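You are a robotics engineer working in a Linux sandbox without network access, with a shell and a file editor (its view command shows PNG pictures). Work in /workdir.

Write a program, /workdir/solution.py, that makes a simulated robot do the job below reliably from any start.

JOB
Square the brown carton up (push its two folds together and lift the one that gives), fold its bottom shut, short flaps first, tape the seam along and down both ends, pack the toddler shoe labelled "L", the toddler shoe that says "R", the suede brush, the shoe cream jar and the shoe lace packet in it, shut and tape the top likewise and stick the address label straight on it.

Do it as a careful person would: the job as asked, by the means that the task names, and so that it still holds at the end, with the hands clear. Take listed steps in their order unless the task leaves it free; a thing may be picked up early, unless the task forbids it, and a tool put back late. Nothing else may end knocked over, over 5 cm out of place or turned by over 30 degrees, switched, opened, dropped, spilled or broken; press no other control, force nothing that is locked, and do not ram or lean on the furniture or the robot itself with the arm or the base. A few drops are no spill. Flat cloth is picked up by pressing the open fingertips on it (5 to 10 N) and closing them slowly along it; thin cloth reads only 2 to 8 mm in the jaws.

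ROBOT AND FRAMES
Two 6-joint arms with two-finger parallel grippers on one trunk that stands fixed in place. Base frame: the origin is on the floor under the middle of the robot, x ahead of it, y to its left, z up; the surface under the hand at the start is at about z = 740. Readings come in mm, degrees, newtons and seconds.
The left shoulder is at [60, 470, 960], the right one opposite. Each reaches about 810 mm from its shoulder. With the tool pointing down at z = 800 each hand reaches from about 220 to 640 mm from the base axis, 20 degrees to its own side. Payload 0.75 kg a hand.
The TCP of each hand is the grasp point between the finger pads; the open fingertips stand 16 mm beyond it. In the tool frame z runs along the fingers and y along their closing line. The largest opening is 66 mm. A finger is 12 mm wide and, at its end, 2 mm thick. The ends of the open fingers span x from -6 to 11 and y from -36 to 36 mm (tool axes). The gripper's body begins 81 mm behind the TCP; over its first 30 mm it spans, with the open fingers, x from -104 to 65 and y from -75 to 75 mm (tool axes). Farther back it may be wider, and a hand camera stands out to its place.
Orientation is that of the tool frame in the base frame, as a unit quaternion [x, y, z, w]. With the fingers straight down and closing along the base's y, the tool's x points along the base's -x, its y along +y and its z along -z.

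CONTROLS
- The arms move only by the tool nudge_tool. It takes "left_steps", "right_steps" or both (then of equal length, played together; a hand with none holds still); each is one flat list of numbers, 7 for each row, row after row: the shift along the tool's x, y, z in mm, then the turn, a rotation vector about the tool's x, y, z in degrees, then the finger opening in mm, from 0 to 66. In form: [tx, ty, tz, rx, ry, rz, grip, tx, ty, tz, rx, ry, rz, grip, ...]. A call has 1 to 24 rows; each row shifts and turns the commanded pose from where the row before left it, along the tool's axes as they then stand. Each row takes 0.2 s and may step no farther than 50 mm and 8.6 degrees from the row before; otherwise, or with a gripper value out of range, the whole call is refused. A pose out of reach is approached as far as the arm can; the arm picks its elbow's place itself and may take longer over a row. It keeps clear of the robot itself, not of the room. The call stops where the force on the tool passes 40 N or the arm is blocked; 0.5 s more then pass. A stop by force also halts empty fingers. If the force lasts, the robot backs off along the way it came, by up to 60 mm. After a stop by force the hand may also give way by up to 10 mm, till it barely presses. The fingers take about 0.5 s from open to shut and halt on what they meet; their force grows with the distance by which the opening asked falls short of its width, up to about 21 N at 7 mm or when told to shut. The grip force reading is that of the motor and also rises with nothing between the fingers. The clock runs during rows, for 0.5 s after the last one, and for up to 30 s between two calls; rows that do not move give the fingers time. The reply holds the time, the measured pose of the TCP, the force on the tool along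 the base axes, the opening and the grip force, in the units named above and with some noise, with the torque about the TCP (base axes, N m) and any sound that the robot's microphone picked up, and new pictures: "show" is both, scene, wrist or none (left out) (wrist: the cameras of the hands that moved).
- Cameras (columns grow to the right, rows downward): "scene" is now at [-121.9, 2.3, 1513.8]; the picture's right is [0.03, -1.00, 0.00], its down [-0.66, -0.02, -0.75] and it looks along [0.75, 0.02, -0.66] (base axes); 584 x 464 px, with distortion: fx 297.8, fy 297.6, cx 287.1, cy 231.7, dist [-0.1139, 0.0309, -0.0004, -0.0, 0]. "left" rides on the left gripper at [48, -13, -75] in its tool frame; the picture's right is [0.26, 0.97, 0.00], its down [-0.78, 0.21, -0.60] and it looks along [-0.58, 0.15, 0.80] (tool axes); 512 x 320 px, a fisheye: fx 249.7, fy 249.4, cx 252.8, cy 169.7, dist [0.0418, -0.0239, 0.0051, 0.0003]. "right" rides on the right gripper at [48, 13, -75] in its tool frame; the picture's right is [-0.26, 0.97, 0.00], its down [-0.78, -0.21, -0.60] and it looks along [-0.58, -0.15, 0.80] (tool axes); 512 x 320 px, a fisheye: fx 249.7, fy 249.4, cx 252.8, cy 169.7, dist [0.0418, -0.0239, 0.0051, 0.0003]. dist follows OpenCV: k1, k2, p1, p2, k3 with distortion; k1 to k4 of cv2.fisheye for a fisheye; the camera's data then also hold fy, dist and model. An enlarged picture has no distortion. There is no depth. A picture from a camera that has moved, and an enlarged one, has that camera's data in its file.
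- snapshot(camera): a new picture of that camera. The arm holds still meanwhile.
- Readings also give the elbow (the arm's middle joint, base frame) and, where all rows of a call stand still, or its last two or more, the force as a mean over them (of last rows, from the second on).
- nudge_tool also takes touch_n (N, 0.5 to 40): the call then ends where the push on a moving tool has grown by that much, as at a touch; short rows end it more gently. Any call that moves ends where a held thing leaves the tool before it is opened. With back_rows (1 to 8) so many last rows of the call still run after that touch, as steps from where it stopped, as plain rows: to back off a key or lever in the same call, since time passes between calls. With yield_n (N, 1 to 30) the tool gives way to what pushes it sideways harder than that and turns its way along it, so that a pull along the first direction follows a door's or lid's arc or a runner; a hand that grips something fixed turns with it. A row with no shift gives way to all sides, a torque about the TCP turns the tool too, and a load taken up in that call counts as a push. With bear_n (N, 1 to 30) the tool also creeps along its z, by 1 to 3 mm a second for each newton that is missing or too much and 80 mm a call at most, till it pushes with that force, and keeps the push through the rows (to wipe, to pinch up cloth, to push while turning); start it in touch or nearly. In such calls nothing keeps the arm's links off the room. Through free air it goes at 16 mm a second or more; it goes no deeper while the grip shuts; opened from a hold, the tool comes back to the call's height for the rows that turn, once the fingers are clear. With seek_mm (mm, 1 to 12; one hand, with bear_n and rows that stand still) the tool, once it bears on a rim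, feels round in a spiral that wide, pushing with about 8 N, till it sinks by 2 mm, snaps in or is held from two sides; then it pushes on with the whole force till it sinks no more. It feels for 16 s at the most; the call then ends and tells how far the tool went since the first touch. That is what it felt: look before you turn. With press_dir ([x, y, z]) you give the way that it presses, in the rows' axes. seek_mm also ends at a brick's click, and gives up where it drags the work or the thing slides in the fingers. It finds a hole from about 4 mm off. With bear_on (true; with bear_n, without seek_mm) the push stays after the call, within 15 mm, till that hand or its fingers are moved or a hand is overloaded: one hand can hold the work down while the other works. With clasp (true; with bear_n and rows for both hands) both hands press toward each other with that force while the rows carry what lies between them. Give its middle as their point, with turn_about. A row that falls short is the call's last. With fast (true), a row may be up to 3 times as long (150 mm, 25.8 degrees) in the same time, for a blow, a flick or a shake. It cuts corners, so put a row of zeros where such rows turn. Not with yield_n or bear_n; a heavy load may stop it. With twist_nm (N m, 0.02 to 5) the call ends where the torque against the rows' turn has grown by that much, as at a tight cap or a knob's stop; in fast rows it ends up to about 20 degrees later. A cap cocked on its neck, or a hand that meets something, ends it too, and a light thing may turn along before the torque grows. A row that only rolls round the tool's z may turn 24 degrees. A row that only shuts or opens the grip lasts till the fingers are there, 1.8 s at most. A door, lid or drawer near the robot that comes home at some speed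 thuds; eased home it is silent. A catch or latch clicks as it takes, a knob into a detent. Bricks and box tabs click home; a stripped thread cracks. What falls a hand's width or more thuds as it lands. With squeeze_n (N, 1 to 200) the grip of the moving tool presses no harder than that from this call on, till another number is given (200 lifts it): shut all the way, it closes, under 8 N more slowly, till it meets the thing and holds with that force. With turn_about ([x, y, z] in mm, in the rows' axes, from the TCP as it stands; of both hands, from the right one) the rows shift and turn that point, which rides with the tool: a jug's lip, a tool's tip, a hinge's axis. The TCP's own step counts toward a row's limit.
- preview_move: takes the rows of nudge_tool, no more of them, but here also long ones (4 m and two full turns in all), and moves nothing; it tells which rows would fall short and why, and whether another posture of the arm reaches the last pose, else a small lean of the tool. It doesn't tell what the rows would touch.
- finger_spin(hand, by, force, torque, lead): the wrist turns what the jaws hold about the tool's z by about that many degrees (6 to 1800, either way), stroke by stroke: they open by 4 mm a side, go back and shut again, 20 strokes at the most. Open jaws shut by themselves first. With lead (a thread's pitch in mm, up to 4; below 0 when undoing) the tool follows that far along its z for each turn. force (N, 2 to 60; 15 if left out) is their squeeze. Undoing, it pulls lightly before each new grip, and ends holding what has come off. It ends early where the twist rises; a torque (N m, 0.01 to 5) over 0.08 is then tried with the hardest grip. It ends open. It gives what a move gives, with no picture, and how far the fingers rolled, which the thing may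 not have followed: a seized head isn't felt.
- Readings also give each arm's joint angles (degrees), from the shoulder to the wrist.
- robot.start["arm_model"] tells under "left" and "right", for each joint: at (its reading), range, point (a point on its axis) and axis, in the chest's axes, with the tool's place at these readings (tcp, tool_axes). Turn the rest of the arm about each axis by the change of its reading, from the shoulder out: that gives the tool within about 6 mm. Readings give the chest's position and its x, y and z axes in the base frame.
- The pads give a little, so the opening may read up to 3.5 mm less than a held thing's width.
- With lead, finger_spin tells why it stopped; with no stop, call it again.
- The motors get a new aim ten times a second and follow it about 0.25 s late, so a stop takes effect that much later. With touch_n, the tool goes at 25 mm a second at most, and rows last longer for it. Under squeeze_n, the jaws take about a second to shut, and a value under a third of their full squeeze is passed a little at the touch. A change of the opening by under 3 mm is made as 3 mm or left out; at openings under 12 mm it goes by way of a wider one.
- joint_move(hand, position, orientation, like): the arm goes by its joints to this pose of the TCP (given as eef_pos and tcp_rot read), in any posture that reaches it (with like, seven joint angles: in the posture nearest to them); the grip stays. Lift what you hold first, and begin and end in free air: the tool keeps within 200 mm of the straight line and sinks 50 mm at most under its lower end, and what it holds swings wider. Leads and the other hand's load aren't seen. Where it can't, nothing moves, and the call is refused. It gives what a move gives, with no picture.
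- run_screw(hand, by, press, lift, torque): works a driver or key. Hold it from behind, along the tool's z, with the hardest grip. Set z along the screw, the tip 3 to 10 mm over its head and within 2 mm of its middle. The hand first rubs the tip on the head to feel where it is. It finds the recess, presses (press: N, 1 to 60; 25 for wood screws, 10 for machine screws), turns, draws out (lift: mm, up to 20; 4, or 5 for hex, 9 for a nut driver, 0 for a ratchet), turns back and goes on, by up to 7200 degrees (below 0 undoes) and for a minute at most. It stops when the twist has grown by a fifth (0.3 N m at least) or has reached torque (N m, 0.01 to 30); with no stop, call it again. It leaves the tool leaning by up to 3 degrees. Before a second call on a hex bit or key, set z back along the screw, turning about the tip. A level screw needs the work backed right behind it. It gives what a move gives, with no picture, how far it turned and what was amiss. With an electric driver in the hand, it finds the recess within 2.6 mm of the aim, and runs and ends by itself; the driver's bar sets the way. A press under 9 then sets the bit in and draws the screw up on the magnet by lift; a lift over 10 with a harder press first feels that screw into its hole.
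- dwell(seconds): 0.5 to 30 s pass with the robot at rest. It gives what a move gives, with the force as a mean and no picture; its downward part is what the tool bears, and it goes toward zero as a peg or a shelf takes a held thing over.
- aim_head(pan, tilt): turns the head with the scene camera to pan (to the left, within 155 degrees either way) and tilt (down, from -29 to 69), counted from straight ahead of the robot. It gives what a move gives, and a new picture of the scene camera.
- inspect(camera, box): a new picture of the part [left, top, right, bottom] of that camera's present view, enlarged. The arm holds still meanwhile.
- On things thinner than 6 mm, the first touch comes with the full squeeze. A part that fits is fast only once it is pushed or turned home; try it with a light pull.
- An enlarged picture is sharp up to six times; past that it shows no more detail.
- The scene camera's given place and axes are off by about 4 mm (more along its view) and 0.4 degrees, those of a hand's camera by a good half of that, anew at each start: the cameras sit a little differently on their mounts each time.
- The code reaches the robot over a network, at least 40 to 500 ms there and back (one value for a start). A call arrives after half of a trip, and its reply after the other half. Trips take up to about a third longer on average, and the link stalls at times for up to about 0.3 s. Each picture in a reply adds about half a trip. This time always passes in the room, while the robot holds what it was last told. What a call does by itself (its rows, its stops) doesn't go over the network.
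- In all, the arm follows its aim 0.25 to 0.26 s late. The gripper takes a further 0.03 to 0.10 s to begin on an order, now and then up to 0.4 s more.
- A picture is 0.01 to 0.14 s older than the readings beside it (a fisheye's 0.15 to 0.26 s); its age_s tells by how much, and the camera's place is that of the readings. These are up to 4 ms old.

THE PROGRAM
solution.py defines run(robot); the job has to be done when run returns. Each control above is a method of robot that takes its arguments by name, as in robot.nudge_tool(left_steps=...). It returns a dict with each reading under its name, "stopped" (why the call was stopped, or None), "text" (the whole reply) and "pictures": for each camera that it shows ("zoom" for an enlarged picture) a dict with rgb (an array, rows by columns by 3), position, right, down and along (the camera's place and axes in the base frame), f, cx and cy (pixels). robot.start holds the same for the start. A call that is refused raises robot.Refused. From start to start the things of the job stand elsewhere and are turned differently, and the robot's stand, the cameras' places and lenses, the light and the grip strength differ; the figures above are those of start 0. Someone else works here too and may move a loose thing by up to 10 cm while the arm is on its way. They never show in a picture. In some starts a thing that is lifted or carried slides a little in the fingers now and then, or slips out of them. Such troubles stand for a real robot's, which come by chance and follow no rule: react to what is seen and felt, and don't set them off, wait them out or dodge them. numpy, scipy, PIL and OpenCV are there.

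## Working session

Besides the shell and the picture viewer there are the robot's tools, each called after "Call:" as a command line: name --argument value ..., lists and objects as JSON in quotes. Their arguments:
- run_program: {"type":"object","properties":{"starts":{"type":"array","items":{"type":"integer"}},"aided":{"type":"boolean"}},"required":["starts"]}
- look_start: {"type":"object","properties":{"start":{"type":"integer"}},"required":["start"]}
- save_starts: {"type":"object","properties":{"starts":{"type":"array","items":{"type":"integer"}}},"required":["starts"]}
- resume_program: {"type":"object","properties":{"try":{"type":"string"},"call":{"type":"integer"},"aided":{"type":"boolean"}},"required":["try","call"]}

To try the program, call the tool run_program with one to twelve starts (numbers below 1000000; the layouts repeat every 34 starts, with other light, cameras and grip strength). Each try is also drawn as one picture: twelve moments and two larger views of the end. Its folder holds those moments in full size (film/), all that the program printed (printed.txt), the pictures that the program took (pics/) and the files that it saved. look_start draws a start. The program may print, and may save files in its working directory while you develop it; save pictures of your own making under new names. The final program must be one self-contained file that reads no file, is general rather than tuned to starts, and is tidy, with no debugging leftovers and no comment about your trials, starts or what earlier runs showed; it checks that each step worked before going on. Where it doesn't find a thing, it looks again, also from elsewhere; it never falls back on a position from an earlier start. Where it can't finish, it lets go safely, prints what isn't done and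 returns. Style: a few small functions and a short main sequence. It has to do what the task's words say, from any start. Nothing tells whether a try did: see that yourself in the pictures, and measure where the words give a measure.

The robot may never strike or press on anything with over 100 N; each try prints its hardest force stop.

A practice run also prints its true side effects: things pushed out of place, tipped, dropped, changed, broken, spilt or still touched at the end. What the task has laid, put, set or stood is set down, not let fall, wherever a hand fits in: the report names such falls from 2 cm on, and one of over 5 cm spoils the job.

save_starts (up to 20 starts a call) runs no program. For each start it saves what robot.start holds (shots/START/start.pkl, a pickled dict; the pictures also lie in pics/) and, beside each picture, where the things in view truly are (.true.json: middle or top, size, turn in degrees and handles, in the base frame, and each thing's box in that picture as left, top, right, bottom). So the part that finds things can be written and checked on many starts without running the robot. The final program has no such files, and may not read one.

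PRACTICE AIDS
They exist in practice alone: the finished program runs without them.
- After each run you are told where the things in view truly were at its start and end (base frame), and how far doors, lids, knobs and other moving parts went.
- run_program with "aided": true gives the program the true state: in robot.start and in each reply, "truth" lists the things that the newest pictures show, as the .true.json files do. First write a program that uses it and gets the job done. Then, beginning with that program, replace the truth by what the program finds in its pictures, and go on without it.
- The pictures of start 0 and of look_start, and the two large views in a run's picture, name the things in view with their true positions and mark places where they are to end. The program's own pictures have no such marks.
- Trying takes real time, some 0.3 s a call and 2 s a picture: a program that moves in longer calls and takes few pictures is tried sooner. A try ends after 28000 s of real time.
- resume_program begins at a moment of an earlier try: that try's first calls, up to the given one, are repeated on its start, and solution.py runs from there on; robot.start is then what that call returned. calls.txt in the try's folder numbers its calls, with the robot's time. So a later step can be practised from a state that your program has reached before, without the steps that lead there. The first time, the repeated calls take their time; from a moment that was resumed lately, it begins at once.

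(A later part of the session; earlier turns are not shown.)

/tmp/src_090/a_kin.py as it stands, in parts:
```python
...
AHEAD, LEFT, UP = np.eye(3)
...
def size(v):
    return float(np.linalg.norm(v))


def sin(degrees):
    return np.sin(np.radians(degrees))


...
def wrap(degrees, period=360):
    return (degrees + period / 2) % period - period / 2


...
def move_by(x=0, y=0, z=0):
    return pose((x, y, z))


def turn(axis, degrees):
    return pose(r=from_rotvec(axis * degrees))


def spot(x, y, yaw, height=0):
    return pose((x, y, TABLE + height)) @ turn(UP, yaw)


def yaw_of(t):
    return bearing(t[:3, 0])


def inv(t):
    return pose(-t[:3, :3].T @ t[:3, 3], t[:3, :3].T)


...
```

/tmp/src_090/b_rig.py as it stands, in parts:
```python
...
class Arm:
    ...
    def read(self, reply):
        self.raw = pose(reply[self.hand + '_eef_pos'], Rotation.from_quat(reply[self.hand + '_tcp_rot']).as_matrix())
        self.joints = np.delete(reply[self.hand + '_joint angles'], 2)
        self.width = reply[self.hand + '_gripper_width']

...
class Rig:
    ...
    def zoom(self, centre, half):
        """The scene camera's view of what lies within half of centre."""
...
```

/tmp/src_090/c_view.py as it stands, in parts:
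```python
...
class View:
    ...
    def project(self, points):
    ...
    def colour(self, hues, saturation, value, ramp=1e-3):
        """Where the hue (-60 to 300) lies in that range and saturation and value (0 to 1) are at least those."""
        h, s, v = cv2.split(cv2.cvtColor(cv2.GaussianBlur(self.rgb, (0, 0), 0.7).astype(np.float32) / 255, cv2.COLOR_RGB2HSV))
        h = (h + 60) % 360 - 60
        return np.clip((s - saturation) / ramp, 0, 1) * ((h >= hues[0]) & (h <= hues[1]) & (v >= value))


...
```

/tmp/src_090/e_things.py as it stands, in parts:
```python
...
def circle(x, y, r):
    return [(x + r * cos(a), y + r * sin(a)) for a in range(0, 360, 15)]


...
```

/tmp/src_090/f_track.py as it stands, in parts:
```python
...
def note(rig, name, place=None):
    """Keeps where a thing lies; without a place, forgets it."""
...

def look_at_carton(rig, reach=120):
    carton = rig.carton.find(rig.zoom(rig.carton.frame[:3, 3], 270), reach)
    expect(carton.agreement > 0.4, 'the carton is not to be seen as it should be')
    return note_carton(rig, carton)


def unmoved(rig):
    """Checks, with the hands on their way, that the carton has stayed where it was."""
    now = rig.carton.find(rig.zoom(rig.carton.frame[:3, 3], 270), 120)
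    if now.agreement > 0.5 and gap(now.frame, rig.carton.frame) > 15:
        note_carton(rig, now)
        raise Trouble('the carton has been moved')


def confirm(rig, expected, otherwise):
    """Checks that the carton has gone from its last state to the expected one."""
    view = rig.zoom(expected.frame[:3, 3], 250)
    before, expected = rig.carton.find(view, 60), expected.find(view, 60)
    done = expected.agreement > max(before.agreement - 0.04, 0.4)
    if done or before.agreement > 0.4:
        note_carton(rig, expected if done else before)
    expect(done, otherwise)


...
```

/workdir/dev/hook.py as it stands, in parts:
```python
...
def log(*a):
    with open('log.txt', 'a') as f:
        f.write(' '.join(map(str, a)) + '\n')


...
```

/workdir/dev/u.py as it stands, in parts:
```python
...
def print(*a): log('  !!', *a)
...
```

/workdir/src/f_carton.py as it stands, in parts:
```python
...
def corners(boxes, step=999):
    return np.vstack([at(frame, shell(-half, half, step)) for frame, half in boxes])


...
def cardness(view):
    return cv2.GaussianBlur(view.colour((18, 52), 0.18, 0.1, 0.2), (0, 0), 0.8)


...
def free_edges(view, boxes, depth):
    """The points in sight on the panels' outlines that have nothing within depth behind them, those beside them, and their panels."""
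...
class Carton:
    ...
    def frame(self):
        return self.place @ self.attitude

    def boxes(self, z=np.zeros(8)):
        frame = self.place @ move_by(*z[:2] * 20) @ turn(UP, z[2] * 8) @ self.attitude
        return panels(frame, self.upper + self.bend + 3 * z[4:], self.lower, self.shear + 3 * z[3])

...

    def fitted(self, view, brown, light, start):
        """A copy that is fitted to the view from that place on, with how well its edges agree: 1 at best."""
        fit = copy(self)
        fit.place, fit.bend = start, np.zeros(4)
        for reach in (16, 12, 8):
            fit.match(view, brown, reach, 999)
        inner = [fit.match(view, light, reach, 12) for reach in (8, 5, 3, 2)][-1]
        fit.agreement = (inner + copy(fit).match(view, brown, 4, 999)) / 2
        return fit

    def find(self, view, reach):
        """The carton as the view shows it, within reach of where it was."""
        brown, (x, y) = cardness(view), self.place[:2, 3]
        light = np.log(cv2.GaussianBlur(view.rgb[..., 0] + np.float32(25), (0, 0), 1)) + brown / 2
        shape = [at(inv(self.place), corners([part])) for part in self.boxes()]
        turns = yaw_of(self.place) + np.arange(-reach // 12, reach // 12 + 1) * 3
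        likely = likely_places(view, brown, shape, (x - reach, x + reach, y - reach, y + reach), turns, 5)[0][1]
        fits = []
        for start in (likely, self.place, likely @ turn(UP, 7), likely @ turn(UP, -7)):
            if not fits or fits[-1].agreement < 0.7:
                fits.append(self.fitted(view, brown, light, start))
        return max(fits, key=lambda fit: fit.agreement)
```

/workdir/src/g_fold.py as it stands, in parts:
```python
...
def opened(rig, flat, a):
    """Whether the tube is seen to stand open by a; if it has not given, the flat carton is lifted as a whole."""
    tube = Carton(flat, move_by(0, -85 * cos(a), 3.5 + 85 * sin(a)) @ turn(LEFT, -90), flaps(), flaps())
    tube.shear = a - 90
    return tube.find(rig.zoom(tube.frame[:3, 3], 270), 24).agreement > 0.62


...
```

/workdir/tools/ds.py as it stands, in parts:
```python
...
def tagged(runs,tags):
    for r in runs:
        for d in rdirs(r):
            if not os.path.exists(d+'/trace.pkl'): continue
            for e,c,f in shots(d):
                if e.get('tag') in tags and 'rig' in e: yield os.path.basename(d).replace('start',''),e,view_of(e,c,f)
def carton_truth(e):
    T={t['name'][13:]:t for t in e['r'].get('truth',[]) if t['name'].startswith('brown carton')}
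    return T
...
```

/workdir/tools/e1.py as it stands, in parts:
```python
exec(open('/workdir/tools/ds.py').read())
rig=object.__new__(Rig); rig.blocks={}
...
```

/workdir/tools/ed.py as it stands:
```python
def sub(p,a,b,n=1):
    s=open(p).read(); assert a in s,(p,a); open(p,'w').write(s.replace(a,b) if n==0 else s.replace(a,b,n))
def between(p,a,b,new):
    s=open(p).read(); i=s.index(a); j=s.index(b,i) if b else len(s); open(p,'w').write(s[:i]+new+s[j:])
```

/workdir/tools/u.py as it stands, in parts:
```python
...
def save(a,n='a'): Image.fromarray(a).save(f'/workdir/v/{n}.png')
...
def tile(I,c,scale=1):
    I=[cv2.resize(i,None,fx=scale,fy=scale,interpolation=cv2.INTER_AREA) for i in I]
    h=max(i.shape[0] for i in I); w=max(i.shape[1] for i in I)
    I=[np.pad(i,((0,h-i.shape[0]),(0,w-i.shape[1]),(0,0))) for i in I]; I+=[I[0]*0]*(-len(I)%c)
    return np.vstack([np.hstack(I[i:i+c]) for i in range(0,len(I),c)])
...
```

```bash
cd /workdir && python3 - <<'E'
exec(open('tools/ed.py').read())
p='src/f_track.py'
sub(p,'''def look_at_carton(rig, reach=120):
    carton = rig.carton.find(rig.zoom(rig.carton.frame[:3, 3], 270), reach)''','''def carton_view(rig, carton):
    """The scene camera's view of the carton without the other things, some of which are of its colour."""
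    view = rig.zoom(carton.frame[:3, 3], 270)
    for name in rig.places:
        view.hide(corners(rig.blocks[name]))
    return view


def look_at_carton(rig, reach=120):
    carton = rig.carton.find(carton_view(rig, rig.carton), reach)''')
sub(p,'rig.carton.find(rig.zoom(rig.carton.frame[:3, 3], 270), 120)','rig.carton.find(carton_view(rig, rig.carton), 120)')
sub(p,'rig.zoom(expected.frame[:3, 3], 250)','carton_view(rig, expected)')
sub('src/g_fold.py','rig.zoom(tube.frame[:3, 3], 270)','carton_view(rig, tube)')
E
cat > /tmp/hid.py <<'E'
exec(open('/workdir/tools/ds.py').read())
rows=[]; part=int(sys.argv[1])
for k,(name,e,v) in enumerate(tagged([83,91],('look_at_carton','unmoved'))):
    if k%4!=part or not e['carton'] or e['carton'][0]!='Carton': continue
    T=carton_truth(e)
    if '' not in T: continue
    c=object.__new__(Carton); c.__dict__.update(e['carton'][1]); out=[]
    g=object.__new__(Rig); g.places={}; g.blocks={}
    for n,p in e['places'].items(): note(g,n,p)
    for hide in (0,1):
        if hide:
            for n in g.places: v.hide(corners(g.blocks[n]))
        f=c.find(v,120); t=T['']; P=spot(*t['centre'][:2],yaw_of(f.place)+wrap(t['yaw']+90-yaw_of(f.place),180))
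        P=P@move_by(86.7) if f.attitude[2,2]>.5 else P
        d=inv(P@move_by(y=85*sin(f.shear)))@f.place; out+=[f.agreement,size(d[:2,3]),abs(yaw_of(d))]
    rows.append(out)
    if abs(out[1]-out[4])>2.5 or abs(out[0]-out[3])>.12 or out[4]>9: print(name,e['n'],e['step'],np.round(out,2).tolist())
r=np.array(rows); print(len(r),np.round(r.mean(0),2).tolist(),np.round(r.min(0),2)[[0,3]].tolist())
E
(python3 /tmp/hid.py 0 > /tmp/h0.txt 2>&1 &  python3 /tmp/hid.py 1 > /tmp/h1.txt 2>&1; wait); cat /tmp/h0.txt /tmp/h1.txt
```

```text
083_52 48 near [0.83, 6.19, 0.11, 0.92, 2.4, 0.07]
083_52 111 stand [0.33, 121.02, 48.23, 0.38, 118.56, 46.08]
091_28 87 near [0.72, 14.25, 0.58, 0.74, 14.88, 0.6]
091_28 104 near [0.31, 36.31, 4.55, 0.37, 9.98, 4.46]
091_52 53 near [0.85, 5.58, 0.54, 0.93, 1.89, 0.37]
57 [0.83, 5.51, 1.19, 0.84, 4.91, 1.15] [0.31, 0.37]
083_52 102 stand [0.33, 120.72, 48.16, 0.38, 118.93, 46.17]
091_28 89 near [0.9, 1.69, 0.44, 0.72, 37.55, 0.63]
091_28 106 near [0.32, 43.2, 3.43, 0.33, 12.61, 5.31]
52 [0.82, 5.81, 1.23, 0.82, 5.91, 1.23] [0.32, 0.33]
```

```bash
cd /workdir && cat > /tmp/h2.py <<'E'
exec(open('/workdir/tools/ds.py').read())
I=[]
for name,e,v in tagged([91],('look_at_carton',)):
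    if name!='091_28' or e['n'] not in (87,89,102): continue
    t=carton_truth(e)['']; c=object.__new__(Carton); c.__dict__.update(e['carton'][1]); P=spot(*t['centre'][:2],t['yaw']+90)
    g=object.__new__(Rig); g.places={}; g.blocks={}
    for n,p in e['places'].items(): note(g,n,p)
    for hide in (0,1):
        if hide:
            for n in g.places: v.hide(corners(g.blocks[n]))
        brown=cardness(v); light=np.log(cv2.GaussianBlur(v.rgb[..., 0] + np.float32(25), (0, 0), 1)) + brown / 2
        fs=[c.fitted(v,brown,light,s) for s in (c.place,P)]+[c.find(v,120)]
        print(e['n'],hide,[('%.2f'%f.agreement,(inv(P@move_by(y=85*sin(f.shear)))@f.place)[:2,3].round().tolist(),round(f.shear)) for f in fs])
    im=(v.rgb*(1-.5*v.hidden[...,None])).astype(np.uint8); on,_,_=free_edges(v,fs[-1].boxes(),12)
    for p in v.project(on): cv2.circle(im,tuple(p.astype(int).tolist()),1,(0,255,0),-1)
    I.append(im); I.append((brown[...,None]*np.ones(3)*255).astype(np.uint8))
save(tile(I[0::2]+I[1::2],3,.7))
E
python3 /tmp/h2.py
```

```text
87 0 [('0.86', [2.0, -1.0], 0), ('0.73', [3.0, 14.0], -5), ('0.72', [3.0, 14.0], -5)]
87 1 [('0.86', [2.0, -1.0], 0), ('0.74', [3.0, 15.0], -5), ('0.74', [3.0, 15.0], -5)]
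89 0 [('0.90', [2.0, -0.0], 4), ('0.54', [2.0, -1.0], -5), ('0.90', [2.0, -0.0], 4)]
89 1 [('0.91', [2.0, -0.0], 4), ('0.56', [1.0, -1.0], -5), ('0.72', [3.0, 37.0], -8)]
102 0 [('0.32', [-43.0, 5.0], 6), ('0.49', [2.0, 2.0], -8), ('0.32', [-43.0, 5.0], 6)]
102 1 [('0.35', [-11.0, 5.0], 7), ('0.49', [2.0, 2.0], -7), ('0.35', [-11.0, 5.0], 7)]
```

```bash
cd /workdir && python3 - <<'E'
exec(open('tools/ed.py').read())
p='src/f_carton.py'
sub(p,'''    def fitted(self, view, brown, light, start):
        """A copy that is fitted to the view from that place on, with how well its edges agree: 1 at best."""
        fit = copy(self)
        fit.place, fit.bend = start, np.zeros(4)
''','''    def fitted(self, view, brown, light, start, jog):
        """A copy that is fitted to the view from near that place on, with how well its edges agree: 1 at best."""
        fit = copy(self)
        fit.place, fit.shear, fit.bend = start @ move_by(*jog[:2]) @ turn(UP, jog[2]), self.shear + jog[3], np.zeros(4)
''')
between(p,'        fits = []\n',None,'''        fits, jogs = [], np.vstack([np.zeros((2, 4)), np.random.default_rng(0).normal(0, (10, 10, 5, 5), (10, 4))])
        for n, jog in enumerate(jogs):
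            if all(fit.agreement < 0.88 - 0.03 * n for fit in fits):
                fits.append(self.fitted(view, brown, light, self.place if n % 2 else likely, jog))
        return max(fits, key=lambda fit: fit.agreement)
''')
E
sed -i 's/rows.append(out)/rows.append(out+[time.time()-t0])/; s/    for hide in (0,1):/    for hide in (0,1):\n        t0=time.time()/' /tmp/hid.py
(python3 /tmp/hid.py 0 > /tmp/h0.txt 2>&1 &  python3 /tmp/hid.py 1 > /tmp/h1.txt 2>&1; wait); cat /tmp/h0.txt /tmp/h1.txt
```

```text
083_52 48 near [0.83, 6.19, 0.11, 0.92, 2.4, 0.07]
083_52 111 stand [0.26, 121.11, 53.3, 0.33, 120.55, 48.31]
091_28 104 near [0.42, 55.75, 1.55, 0.48, 44.75, 0.59]
091_52 53 near [0.85, 5.58, 0.54, 0.93, 1.89, 0.37]
57 [0.83, 5.64, 1.23, 0.84, 5.32, 1.13, 0.59] [0.26, 0.33]
083_52 102 stand [0.26, 121.73, 54.55, 0.33, 120.78, 48.29]
091_28 106 near [0.4, 57.02, 1.4, 0.47, 46.01, 0.9]
52 [0.82, 6.07, 1.32, 0.83, 5.87, 1.18, 0.68] [0.26, 0.33]
```

```bash
cd /workdir && wc -l src/*.py && cat src/k_main.py
```

```text
  244 src/a_kin.py
  233 src/b_rig.py
  116 src/c_view.py
  121 src/d_cal.py
  106 src/e_things.py
  122 src/f_carton.py
  120 src/f_track.py
  248 src/g_fold.py
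  198 src/h_tape.py
  237 src/i_pack.py
   78 src/j_plan.py
  252 src/k_main.py
 2075 total


# ---------------------------------------------------------------- the steps of the job

def survey(rig):
    """Learns how far arms and cameras are off, and finds what is on the table."""
    rig.blocks['unseen'] = [box(pose(), (200, -700, 700), (900, 700, 815)), box(pose(), (620, -450, 700), (900, 450, 1040))]
    rig.park(*SIDE)
    rig.overview = View(rig.call('aim_head', pan=0, tilt=52)['pictures']['scene'])
    note_carton(rig, Flat(spot(420, 105, 0)).find(rig.overview, 225))
    note_carton(rig, Flat(survey_flat(rig, look_at_carton(rig).place)))
    unmoved(rig)
    rig.overview.hide(corners(rig.carton.boxes()))
    rig.leaflet = find_placard(rig.overview)
    rig.blocks['leaflet'] = [box(rig.leaflet @ turn(LEFT, 26), (0, -225, -60), (150, 225, 320))]
    for hand in SIDE:
        look_round(rig, hand)
    del rig.blocks['unseen']


def square_up(rig):
    """Draws the flat carton to where there is room for it, and opens it into a tube."""
    rig.work = choose_work_place(rig, ON_FLAPS, (375, -10), lambda work: shutting_eases(rig, work))
    goal = choose_flat_place(rig, rig.carton.place, rig.work)
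    if goal is not rig.carton.place:
        slide_flat(rig, rig.carton.place, goal)
        expect(gap(look_at_carton(rig).place, goal) < 25, 'the flat carton has not followed the fingers')
    lift_fold(rig, rig.carton.place, (0, 1.5, -1.5, 3, 0)[rig.fails])
    rig.holder = 'right'
    note_carton(rig, Carton(rig.carton.place, LYING, flaps(), flaps()))


def true_up(rig):
    """The hand that holds the tube down leans it till its walls stand square."""
    for _ in range(3):
        if abs(look_at_carton(rig, 40).shear) < 1.3:
            break
        lean = -170 * sin(rig.carton.shear) * rig.carton.place[:3, 1]
        rig.move(speed=25, rest=2, **{rig.holder: shifted(rig.arms[rig.holder].aim, lean)})
    return rig.carton.place


def start_near_short(rig):
    fold_lying(rig, true_up(rig), 'left')
    confirm_flaps(rig, flaps(near=STARTED), 'the short flap has sprung open')


def start_far_short(rig):
    if rig.holder == 'right':
        take_over(rig, rig.carton.place)
        rig.holder = 'left'
    flat = true_up(rig)
    fold_lying(rig, flat, 'right')
    confirm_flaps(rig, flaps(near=STARTED, far=STARTED), 'the short flap has sprung open')
    rig.move(left=[on_tube(flat, 50), shifted(on_tube(flat, 70), flat[:3, :3] @ (-80, 160, 0))])
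    rig.holder = None


def upend(rig, move, expected, otherwise):
    """Lets the picture tell whether a move has worked: the carton may stand as it should though it has slipped."""
    try:
        move()
    except Trouble as trouble:
        otherwise = str(trouble)
        withdraw(rig)
    confirm(rig, expected, otherwise)


def stand_bottom_up(rig):
    flat = look_at_carton(rig).place
    standing = Carton(raised(rig.work, -ON_FLAPS), move_by(z=ON_FLAPS), rig.carton.upper, flaps())
    upend(rig, lambda: stand_up(rig, flat, rig.work), standing, 'the carton does not stand')


def in_reach(rig, eases=shutting_eases):
    """The carton's frame; if it has strayed too far from the work place, it is first carried back."""
    with rig.without('carton'):
        here, there = (min(eases(rig, frame)) for frame in (rig.carton.frame, rig.work))
    if here < min(there - 7, 0):
        carry(rig, moving(rig.carton.frame, rig.work))
        rig.carton.place = rig.work @ inv(rig.carton.attitude)
        look_at_carton(rig)
    return rig.carton.frame


def fold_shorts(rig):
    sink_shorts(rig, in_reach(rig), min(rig.carton.upper[1], STARTED))
    confirm_flaps(rig, flaps(near=68, far=75), 'the short flaps have sprung open')


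def fold_first_long(rig):
    fold_right_long(rig, in_reach(rig))
    confirm_flaps(rig, flaps(48, 88, 0, 86), 'the long flap has sprung open')


def fold_last_long(rig):
    fold_left_long(rig, in_reach(rig))
    confirm_flaps(rig, SHUT, 'the long flaps are not down')
    rig.holder = 'left'


def tape_seam(rig):
    """Tapes the seam while the left hand holds it shut, and once more if the tape has gaps."""
    if not rig.holder:
        fold_last_long(rig)
    work = rig.carton.frame
    gun = take_gun(rig, work)
    rig.holder, rig.carton.upper = None, LOOSE
    with or_else(lambda: put_gun(rig, gun, work)):
        roll_tape(rig, work)
        put_gun(rig, gun, work)
    rig.park('right')
    confirm_flaps(rig, SHUT, 'the tape does not hold the flaps')
    expect(tape_on(rig) or rig.fails > 1, 'a part of the seam is without tape')


def turn_over(rig):
    high = rig.carton.frame
    low = choose_work_place(rig, UPRIGHT, high[:2, 3], lambda work: turning_eases(rig, high, work))
    upright = Carton(raised(low, -UPRIGHT), move_by(z=UPRIGHT), flaps(), SHUT)
    upend(rig, lambda: carry(rig, turning(high, low)), upright, 'the carton has not turned over')
    rig.work = low
    rig.park('right')


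def choose_thing(rig):
    """The next thing to pack and how to take it; one that lies too far off is drawn in first."""
    for _ in range(6):
        look_round(rig, 'left')
        plans = {name: plan_grasp(rig, name) for name in WANTED['left'] if name not in rig.packed}
        name = max(plans, key=lambda name: min(plans[name][0], 4))
        if plans[name][0] >= 0:
            return name, *plans[name][1:]
        draw_in(rig, max(plans, key=lambda name: plan_drawing(rig, name)[0]))
        rig.park('left')
    raise Trouble('none of the things can be taken')


def pack_one(rig):
    """Packs a thing; one that slips out of the fingers over the open carton is in it, too."""
    if len(rig.packed) == len(WANTED['left']):
        return
    rig.park('left')
    look_at_carton(rig)
    work = in_reach(rig, packing_eases)
    name, place, lean = choose_thing(rig)
    kind = kind_of(name)
    way = lowering(work, kind, *slot(kind, rig.packed), lean)
    hand = pick(rig, name, place, lean)
    with or_else(lambda: put_back(rig, kind, hand)):
        try:
            rig.move(left=raised(hand, 70))
            rig.go('left', densely(way))
            unmoved(rig)
            set_down(rig, kind, way)
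        finally:
            if not carrying_one(rig, kind) and (abs(at(inv(work), rig.left.tcp[:3, 3])[:2]) < (75, 110)).all():
                rig.packed.append(name)


def fetch_label(rig):
    rig.park('left')
    look_at_carton(rig)
    work = in_reach(rig) if rig.fails else rig.carton.frame
    label = raised(look_at(rig, 'right', 'label'), LABEL_HIGH)
    goal, az = plan_label(rig, label, work)
    take_label(rig, label, goal, az)
    expect(label_over(rig, goal), 'the label is not in the fingers')
    rig.holder, rig.labelling = 'right', (inv(work) @ goal, az)


def stick_label(rig):
    goal, az = rig.labelling
    with suppress(Trouble):
        unmoved(rig)
    lay_label(rig, rig.carton.frame @ goal, az)
    rig.holder = None
    rig.park('right')


def smooth_label(rig):
    goal, _ = rig.labelling
    press_label(rig, rig.carton.frame @ goal)
    rig.park('left')
    expect(label_straight(rig, look_at_carton(rig).frame @ goal), 'the label is not straight on the lid')


def gun_back_home(rig):
    astray = lambda gun: gap(gun, rig.gun_home) > 25 or size(twist(gun, rig.gun_home)) > 15
    gun = look_at_gun(rig)
    if astray(gun):
        expect(not astray(shift_gun(rig, gun, rig.gun_home)), 'the tape gun has not followed the hand')


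def let_go(rig, arm):
    """Lowers what the hand holds till it rests on something, and opens the fingers."""
    with suppress(Trouble):
        rig.move(speed=25, touch=10, **{arm.hand: raised(arm.aim, min(0, TABLE + 30 - arm.aim[2, 3]))})
    rig.jaws(arm.hand, min(arm.width + 20, 66))


def withdraw(rig):
    """Lets go and takes the hands clear, but for one that holds the carton or the label."""
    for hand, arm in rig.arms.items():
        if hand != rig.holder:
            arm.aim = arm.tcp
            with suppress(Trouble):
                if arm.grip == 0 and arm.width > 1:
                    let_go(rig, arm)
                arm.burden, arm.cargo = np.zeros(4), np.zeros((0, 3))
                if arm.tcp[2, 3] < 1020:
                    rig.move(speed=90, **{hand: raised(back(arm.aim, 45), 30)})
                    rig.move(**{hand: raised(arm.aim, 50)})
            with suppress(Trouble):
                rig.park(hand)


def attempt(rig, what, step):
    """Tries a step up to five times, each time from a fresh look; says whether it has worked."""
    for rig.fails in range(5):
        try:
            if rig.fails and step is not survey:
                look_at_carton(rig)
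            step(rig)
            return True
        except Trouble as trouble:
            print(f'Trouble while trying to {what}: {trouble}')
            withdraw(rig)
    return False


def shutting(end):
    return [(f'fold the short flaps of the {end}', fold_shorts), (f'fold a long flap of the {end}', fold_first_long),
            (f'fold the last flap of the {end}', fold_last_long), (f'tape the {end}', tape_seam)]


JOB = [('look the table over', survey), ('square the carton up', square_up),
       ('start one short flap', start_near_short), ('start the other short flap', start_far_short),
       ('stand the carton bottom up', stand_bottom_up), *shutting('bottom'), ('turn the carton over', turn_over),
       *[(f'pack the {nth} thing', pack_one) for nth in ('first', 'second', 'third', 'fourth', 'fifth')], *shutting('top'),
       ('fetch the label', fetch_label), ('stick the label on', stick_label), ('press the label down', smooth_label)]


def run(robot):
    rig = Rig(robot)
    undone = [what for what, _ in dropwhile(lambda step: attempt(rig, *step), JOB)]
    rig.holder = None
    withdraw(rig)
    if rig.gun_home is not None and not attempt(rig, 'put the tape gun back', gun_back_home):
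        undone.append('put the tape gun back')
    withdraw(rig)
    print('Not done: ' + '; '.join(undone) if undone else 'All done.')
```

```bash
cd /workdir && cat src/g_fold.py
```

```text
# ---------------------------------------------------------------- squaring the carton and standing it up

FOLD_HIGH = 10.5


def both(poses):
    return {hand: poses(side) for hand, side in SIDE.items()}


def on_flat(flat, side, h):
    tip = at(flat, (0, 180 * side - 85, 11 + h))
    return point(tip, bearing(tip - shoulder(side)), 80)


def slide_flat(rig, flat, goal):
    """Draws the flat carton over the table under two fingertips."""
    way = densely([flat, goal], 2 + int(gap(flat, goal) / 30))
    for hand, side in SIDE.items():
        rig.go(hand, [on_flat(flat, side, 70)] + [on_flat(f, side, 0) for f in way], grip=0)
    unmoved(rig)
    rig.move(**both(lambda s: on_flat(flat, s, 15)))
    rig.settle(*SIDE)
    rig.move(speed=45, rest=1, **{hand: [arm.pushing(on_flat(f, arm.side, 0), -5 * UP) for f in way] for hand, arm in rig.arms.items()})
    rig.move(**both(lambda s: on_flat(goal, s, 90)))


def at_left_fold(flat, a, out=0):
    """The left fingertips against the fold, and then up the wall and leaning back as it is raised by a."""
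    share = np.interp(a, (44, 84), (0, 1))
    return flat @ point((-10, 121 + out - 30 * share * cos(a) + 2 * share, 30 * share), -90, 66 - 18 * share, -90)


def at_right_fold(flat, a, out=0):
    """The open right hand with its lower fingertip on the fold, the wall raised by a."""
    tip = (-10, -118 - 170 * cos(a) - 5.5 * sin(a) - out, max(168 * sin(a) - 4, FOLD_HIGH))
    return flat @ point(tip, 90 - 40 * sin(a), 74 - 19 * sin(a), 90 - 40 * sin(a)) @ move_by(y=30)


def on_tube(flat, h=0):
    return flat @ point((0, 20, 177 + h), -60, 64)


def opened(rig, flat, a):
    """Whether the tube is seen to stand open by a; if it has not given, the flat carton is lifted as a whole."""
    tube = Carton(flat, move_by(0, -85 * cos(a), 3.5 + 85 * sin(a)) @ turn(LEFT, -90), flaps(), flaps())
    tube.shear = a - 90
    return tube.find(carton_view(rig, tube), 24).agreement > 0.62


def lift_fold(rig, flat, higher):
    """Pushes the two folds together and lifts the right one; the right hand ends astride the corner, pressing the tube down.

    The fold only gives if the fingertip meets it between its two layers, so both hands first feel for the table."""
    left, right, inward, flat = rig.left, rig.right, flat[:3, 1], flat @ move_by(y=9)
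    angles = [0, 4, 8, 12, 16] + list(range(24, 89, 8)) + [90]
    landing = lambda h: {'left': raised(at_left_fold(flat, 0), h), 'right': raised(at_right_fold(flat, 0, 28), h - FOLD_HIGH)}
    rig.go('left', [landing(80)['left']] + [at_left_fold(flat, a) for a in angles], grip=0)
    rig.go('right', [landing(90)['right']] + [at_right_fold(flat, a) for a in angles], grip=60)
    unmoved(rig)
    rig.move(**landing(15))
    rig.settle(*SIDE)
    rig.move(speed=35, rest=1, **landing(-3))
    low, high = (arm.tcp[2, 3] - arm.aim[2, 3] - 3.5 + h for arm, h in ((left, 0), (right, higher)))
    rig.move(left=landing(low)['left'], right=[raised(at_right_fold(flat, 0, out), high) for out in (26, -7)], speed=25, rest=1)
    squeeze = inward * np.interp(angles, (10, 24, 48), (20, 7, 1.5))[:, None]
    stop = [left.pushing(raised(at_left_fold(flat, a), low), -f) for a, f in zip(angles, squeeze)]
    arc = [right.pushing(raised(at_right_fold(flat, a), high * cos(a)), f) for a, f in zip(angles, squeeze)]
    rig.move(left=stop[:7], right=arc[:7], speed=30)
    if not opened(rig, flat, angles[6]):
        rig.move(left=[stop[5], at_left_fold(flat, 0, 3)], right=[arc[5], at_right_fold(flat, 8), at_right_fold(flat, 0, 15)], speed=50)
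        raise Trouble('the folds do not give')
    rig.move(left=stop[7:], right=arc[7:], speed=70)
    astride = raised(at_right_fold(flat, 90), -8)
    rig.move(right=[astride, right.pushing(astride, -12 * UP, (0, 30, 16))], speed=30, rest=1)
    rig.move(left=[at_left_fold(flat, 90, 20), raised(at_left_fold(flat, 90, 70), 120)])


def take_over(rig, flat):
    """The left hand presses the tube down and frees the right one."""
    rig.go('left', [on_tube(flat, 70), on_tube(flat)], grip=0)
    rig.move(left=on_tube(flat, 14))
    rig.settle('left')
    rig.move(left=rig.left.pushing(on_tube(flat), -16 * UP), speed=30, rest=1)
    rig.move(right=[raised(at_right_fold(flat, 90, 12), 10), raised(at_right_fold(flat, 90, 110), 40)], speed=80)


def lying_short(flat, side):
    """The way of a fingertip that folds a short bottom flap of the lying tube."""
    def finger(a):
        tip = on_flap(90 * side, a, np.interp(a, (30, 105), (66, 60)), side * np.interp(a, (15, 85), (-10, 25)), 6)
        return flat @ point(at(LYING, tip), -side * np.interp(a, (0, 105), (80, 56)), np.interp(a, (15, 85), (28, 17)), -30 * side)
    return [shifted(finger(-15), flat[:3, 1] * 40 * side + UP * 50)] + [finger(a) for a in range(-15, 106, 10)]


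def fold_lying(rig, flat, hand):
    way = lying_short(flat, SIDE[hand])
    rig.go(hand, way, grip=0)
    rig.move(**{hand: way[1]})
    rig.settle(hand)
    rig.move(speed=55, rest=8, **{hand: way[2:]})
    rig.move(**{hand: [way[8], way[4], way[2], shifted(way[2], flat[:3, 1] * 60 * SIDE[hand] + UP * 140)]})


PINCH = point((86.75, -20, 95), -90, 65)


def raising(flat, goal):
    """The carton's poses from lying to standing on its top flaps, a little over the goal."""
    way = []
    for s in np.linspace(0, 1, 13):
        tipped = blend(flat, goal, s ** 1.5) @ turn(LEFT, -90 * max(0, 1 - 1.2 * s))
        lowest = at(tipped, shell((-88.5, -123, -ON_FLAPS), (88.5, 123, 0), 999))[:, 2].min()
        way.append(raised(tipped, TABLE + min(200 * s, 20) - lowest))
    return way


def before_flap(flat):
    pinch = flat @ LYING @ PINCH
    return [raised(back(pinch, 72), 70), raised(back(pinch, 72), 5), raised(back(pinch, 58), 5)]


def stand_up(rig, flat, goal):
    """Pinches the upper long flap and stands the tube on its top flaps, bottom up."""
    way = [t @ PINCH for t in raising(flat, goal)]
    rig.park('right')
    rig.go('left', before_flap(flat) + way, grip=40)
    unmoved(rig)
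    rig.move(left=before_flap(flat))
    rig.settle('left')
    rig.move(left=way[0])
    rig.settle('left')
    expect(1 < rig.jaws('left', 0) < 8, 'the long flap is not in the fingers')
    rig.move(left=way[1:], speed=100)
    rig.settle('left')
    rig.move(left=raised(goal, -4) @ PINCH, speed=40, rest=2)
    rig.jaws('left', 30)
    rig.move(left=[back(rig.left.aim, 80), shifted(back(rig.left.aim, 80), vec(0, 150, 30))])


# ---------------------------------------------------------------- shutting the flaps that point up

def on_short(work, side, a):
    """The right fingertip on the far short flap, the left one on the near flap."""
    tip = on_flap(NEAR if side > 0 else FAR, a, np.interp(a, (60, 120), (66, 58)), -40 * side)
    lean = (-60, np.interp(a, (35, 110), (45, 58)), -90) if side > 0 else (-10, np.interp(a, (35, 110), (56, 68)))
    return work @ point(tip, *lean)


def sink_shorts(rig, work, start):
    """Folds both short flaps at once, so that the carton stays put, and well past level, so that they spring back less."""
    angles = np.linspace(start - 18, 124, 14)
    for hand, side in SIDE.items():
        rig.go(hand, [raised(back(on_short(work, side, angles[0]), 30), 20)] + [on_short(work, side, a) for a in angles], grip=0)
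    unmoved(rig)
    rig.move(**both(lambda s: on_short(work, s, angles[0])))
    rig.settle(*SIDE)
    rig.move(speed=50, rest=15, **both(lambda s: [on_short(work, s, a) for a in angles]))
    rig.move(speed=90, **both(lambda s: [back(on_short(work, s, 100), 25), back(on_short(work, s, 60), 60)]))
    rig.move(**both(lambda s: shifted(rig.arms['left' if s > 0 else 'right'].aim, 110 * s * work[:3, 0] + 20 * UP)))


def wedge(work, s, h, lean=0):
    return work @ move_by(-15, s, 47 + h) @ turn(AHEAD, -lean) @ point((0, 0, 0), 180, 75)


def on_long_edge(work, side, a, press=14):
    """A finger's flank on the edge of a long flap."""
    tip = on_flap(90 - 90 * side, a, 86.4, 82 if side < 0 else 45, 2) + UP * (8 - press)
    lean = (25, np.interp(a, (15, 55, 95), (10, 24, 40))) if side < 0 else (190, np.interp(a, (15, 90), (10, 22)), 180)
    return back(work @ point(tip, *lean), -20)


def fold_right_long(rig, work):
    """The left hand's open fingers hold both short flaps down till the right long flap is over them."""
    edge = lambda a, press=14: on_long_edge(work, -1, a, press)
    way = [wedge(work, 90, 150, 30), wedge(work, 10, 60, 14), wedge(work, 0, 15)]
    rig.go('right', [raised(back(edge(0), 90), 50), edge(0, -15)] + [edge(a) for a in range(0, 96, 10)], grip=0)
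    rig.go('left', way + [wedge(work, 0, -35)], grip=66)
    unmoved(rig)
    rig.move(left=way)
    rig.settle('left')
    rig.move(left=wedge(work, 0, -34), speed=35)
    rig.move(right=edge(0, -15))
    rig.settle('right')
    rig.move(right=[edge(a) for a in (0, 5, 10, 15, 22, 30, 38, 45)], speed=35)
    rig.jaws('left', 20)
    rig.move(left=way[::-1] + [shifted(way[0], work[:3, 0] * 200)])
    rig.move(right=[edge(a) for a in range(55, 96, 10)], speed=45, rest=5)
    rig.move(right=[edge(70, -10), edge(50, -30), edge(50, -55)])


def fold_left_long(rig, work):
    """Folds the left long flap down beside the right one; the left hand stays on both."""
    hold = lambda a, h=0: work @ point(on_flap(180, a, 58, 45) + UP * h, 25, 45)
    edge = lambda a, press=14: on_long_edge(work, 1, a, press)
    rig.go('left', [raised(back(edge(0), 90), 50), edge(0, -15)] + [edge(a) for a in range(0, 91, 10)], grip=0)
    rig.go('right', [hold(40, 45), hold(90, -10)], grip=0)
    unmoved(rig)
    rig.move(left=edge(0, -15), right=hold(40, 15))
    rig.settle(*SIDE)
    rig.move(right=[hold(a) for a in range(40, 91, 10)] + [hold(90, -10)], speed=45)
    rig.move(left=[edge(a) for a in (0, 5, 10, 15, 22, 30, 38, 45, 60, 75, 90)], speed=35, rest=1)
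    away = back(raised(rig.right.aim, 40), 60)
    rig.move(right=[away, shifted(away, vec(-20, -120, 20))])


def turned(work, goal, a):
    """The line between the two hands, on the way of turning the carton over."""
    middle = blend(work, pose((*goal[:2, 3], work[2, 3]), goal[:3, :3]), np.interp(a, (20, 140), (0, 1)))
    return raised(middle, np.interp(a, (0, 12, 40, 140, 168, 180), (0, 45, 72, 72, 30, -9)) - 28)


def clasp(line, side, a=0, out=0):
    """A hand against a long wall, the left one rolled by a."""
    if side < 0:
        return line @ point((-88.5 - out, 0, 12), 0, 28)
    return line @ turn(AHEAD, a) @ point((88.5 + out, 0, 0), 180, np.interp(a, (0, 90, 180), (17, 0, -13)), 180)


def carry(rig, way):
    """Clasps the carton between the open left hand and the right fingertips, and takes it along the way: (line, roll)."""
    hands = lambda n, out, h=0: both(lambda s: raised(clasp(way[n][0], s, way[n][1], out), h))
    for hand, side in SIDE.items():
        path = [hands(0, 50, 130)[hand], hands(0, 25)[hand]] + [clasp(line, side, a) for line, a in way]
        rig.go(hand, path, grip=66 * (side > 0))
    unmoved(rig)
    rig.move(**hands(0, 20))
    rig.settle(*SIDE)
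    rig.move(speed=25, rest=1, **hands(0, -12))
    rig.move(speed=70, spin=30, **both(lambda s: [clasp(line, s, a, -12) for line, a in way[1:-1]]))
    rig.move(speed=30, rest=1, **hands(-1, -12))
    rig.move(speed=40, **hands(-1, 25, 4))
    rig.move(**hands(-1, 60, 180))


def turning(work, goal):
    """The left hand rolls the carton over, against the right fingertips as a pivot."""
    way = [(turned(work, goal, a), a) for a in (0, 4, 8, 12, *range(20, 165, 10), 168, 174, 180)]
    return way + [(raised(way[-1][0], -20), 180)]


def moving(work, goal):
    """The left hand is rolled over for the upright carton, so that it clears the table."""
    h, roll = (-5, 0) if work[2, 3] > TABLE + 2 * UPRIGHT else (28, 180)
    way = [raised(t, 16) for t in densely([work, goal], 2 + int(gap(work, goal) / 25))]
    return [(raised(t, h), roll) for t in [work] + way + [raised(goal, -6)]]
```

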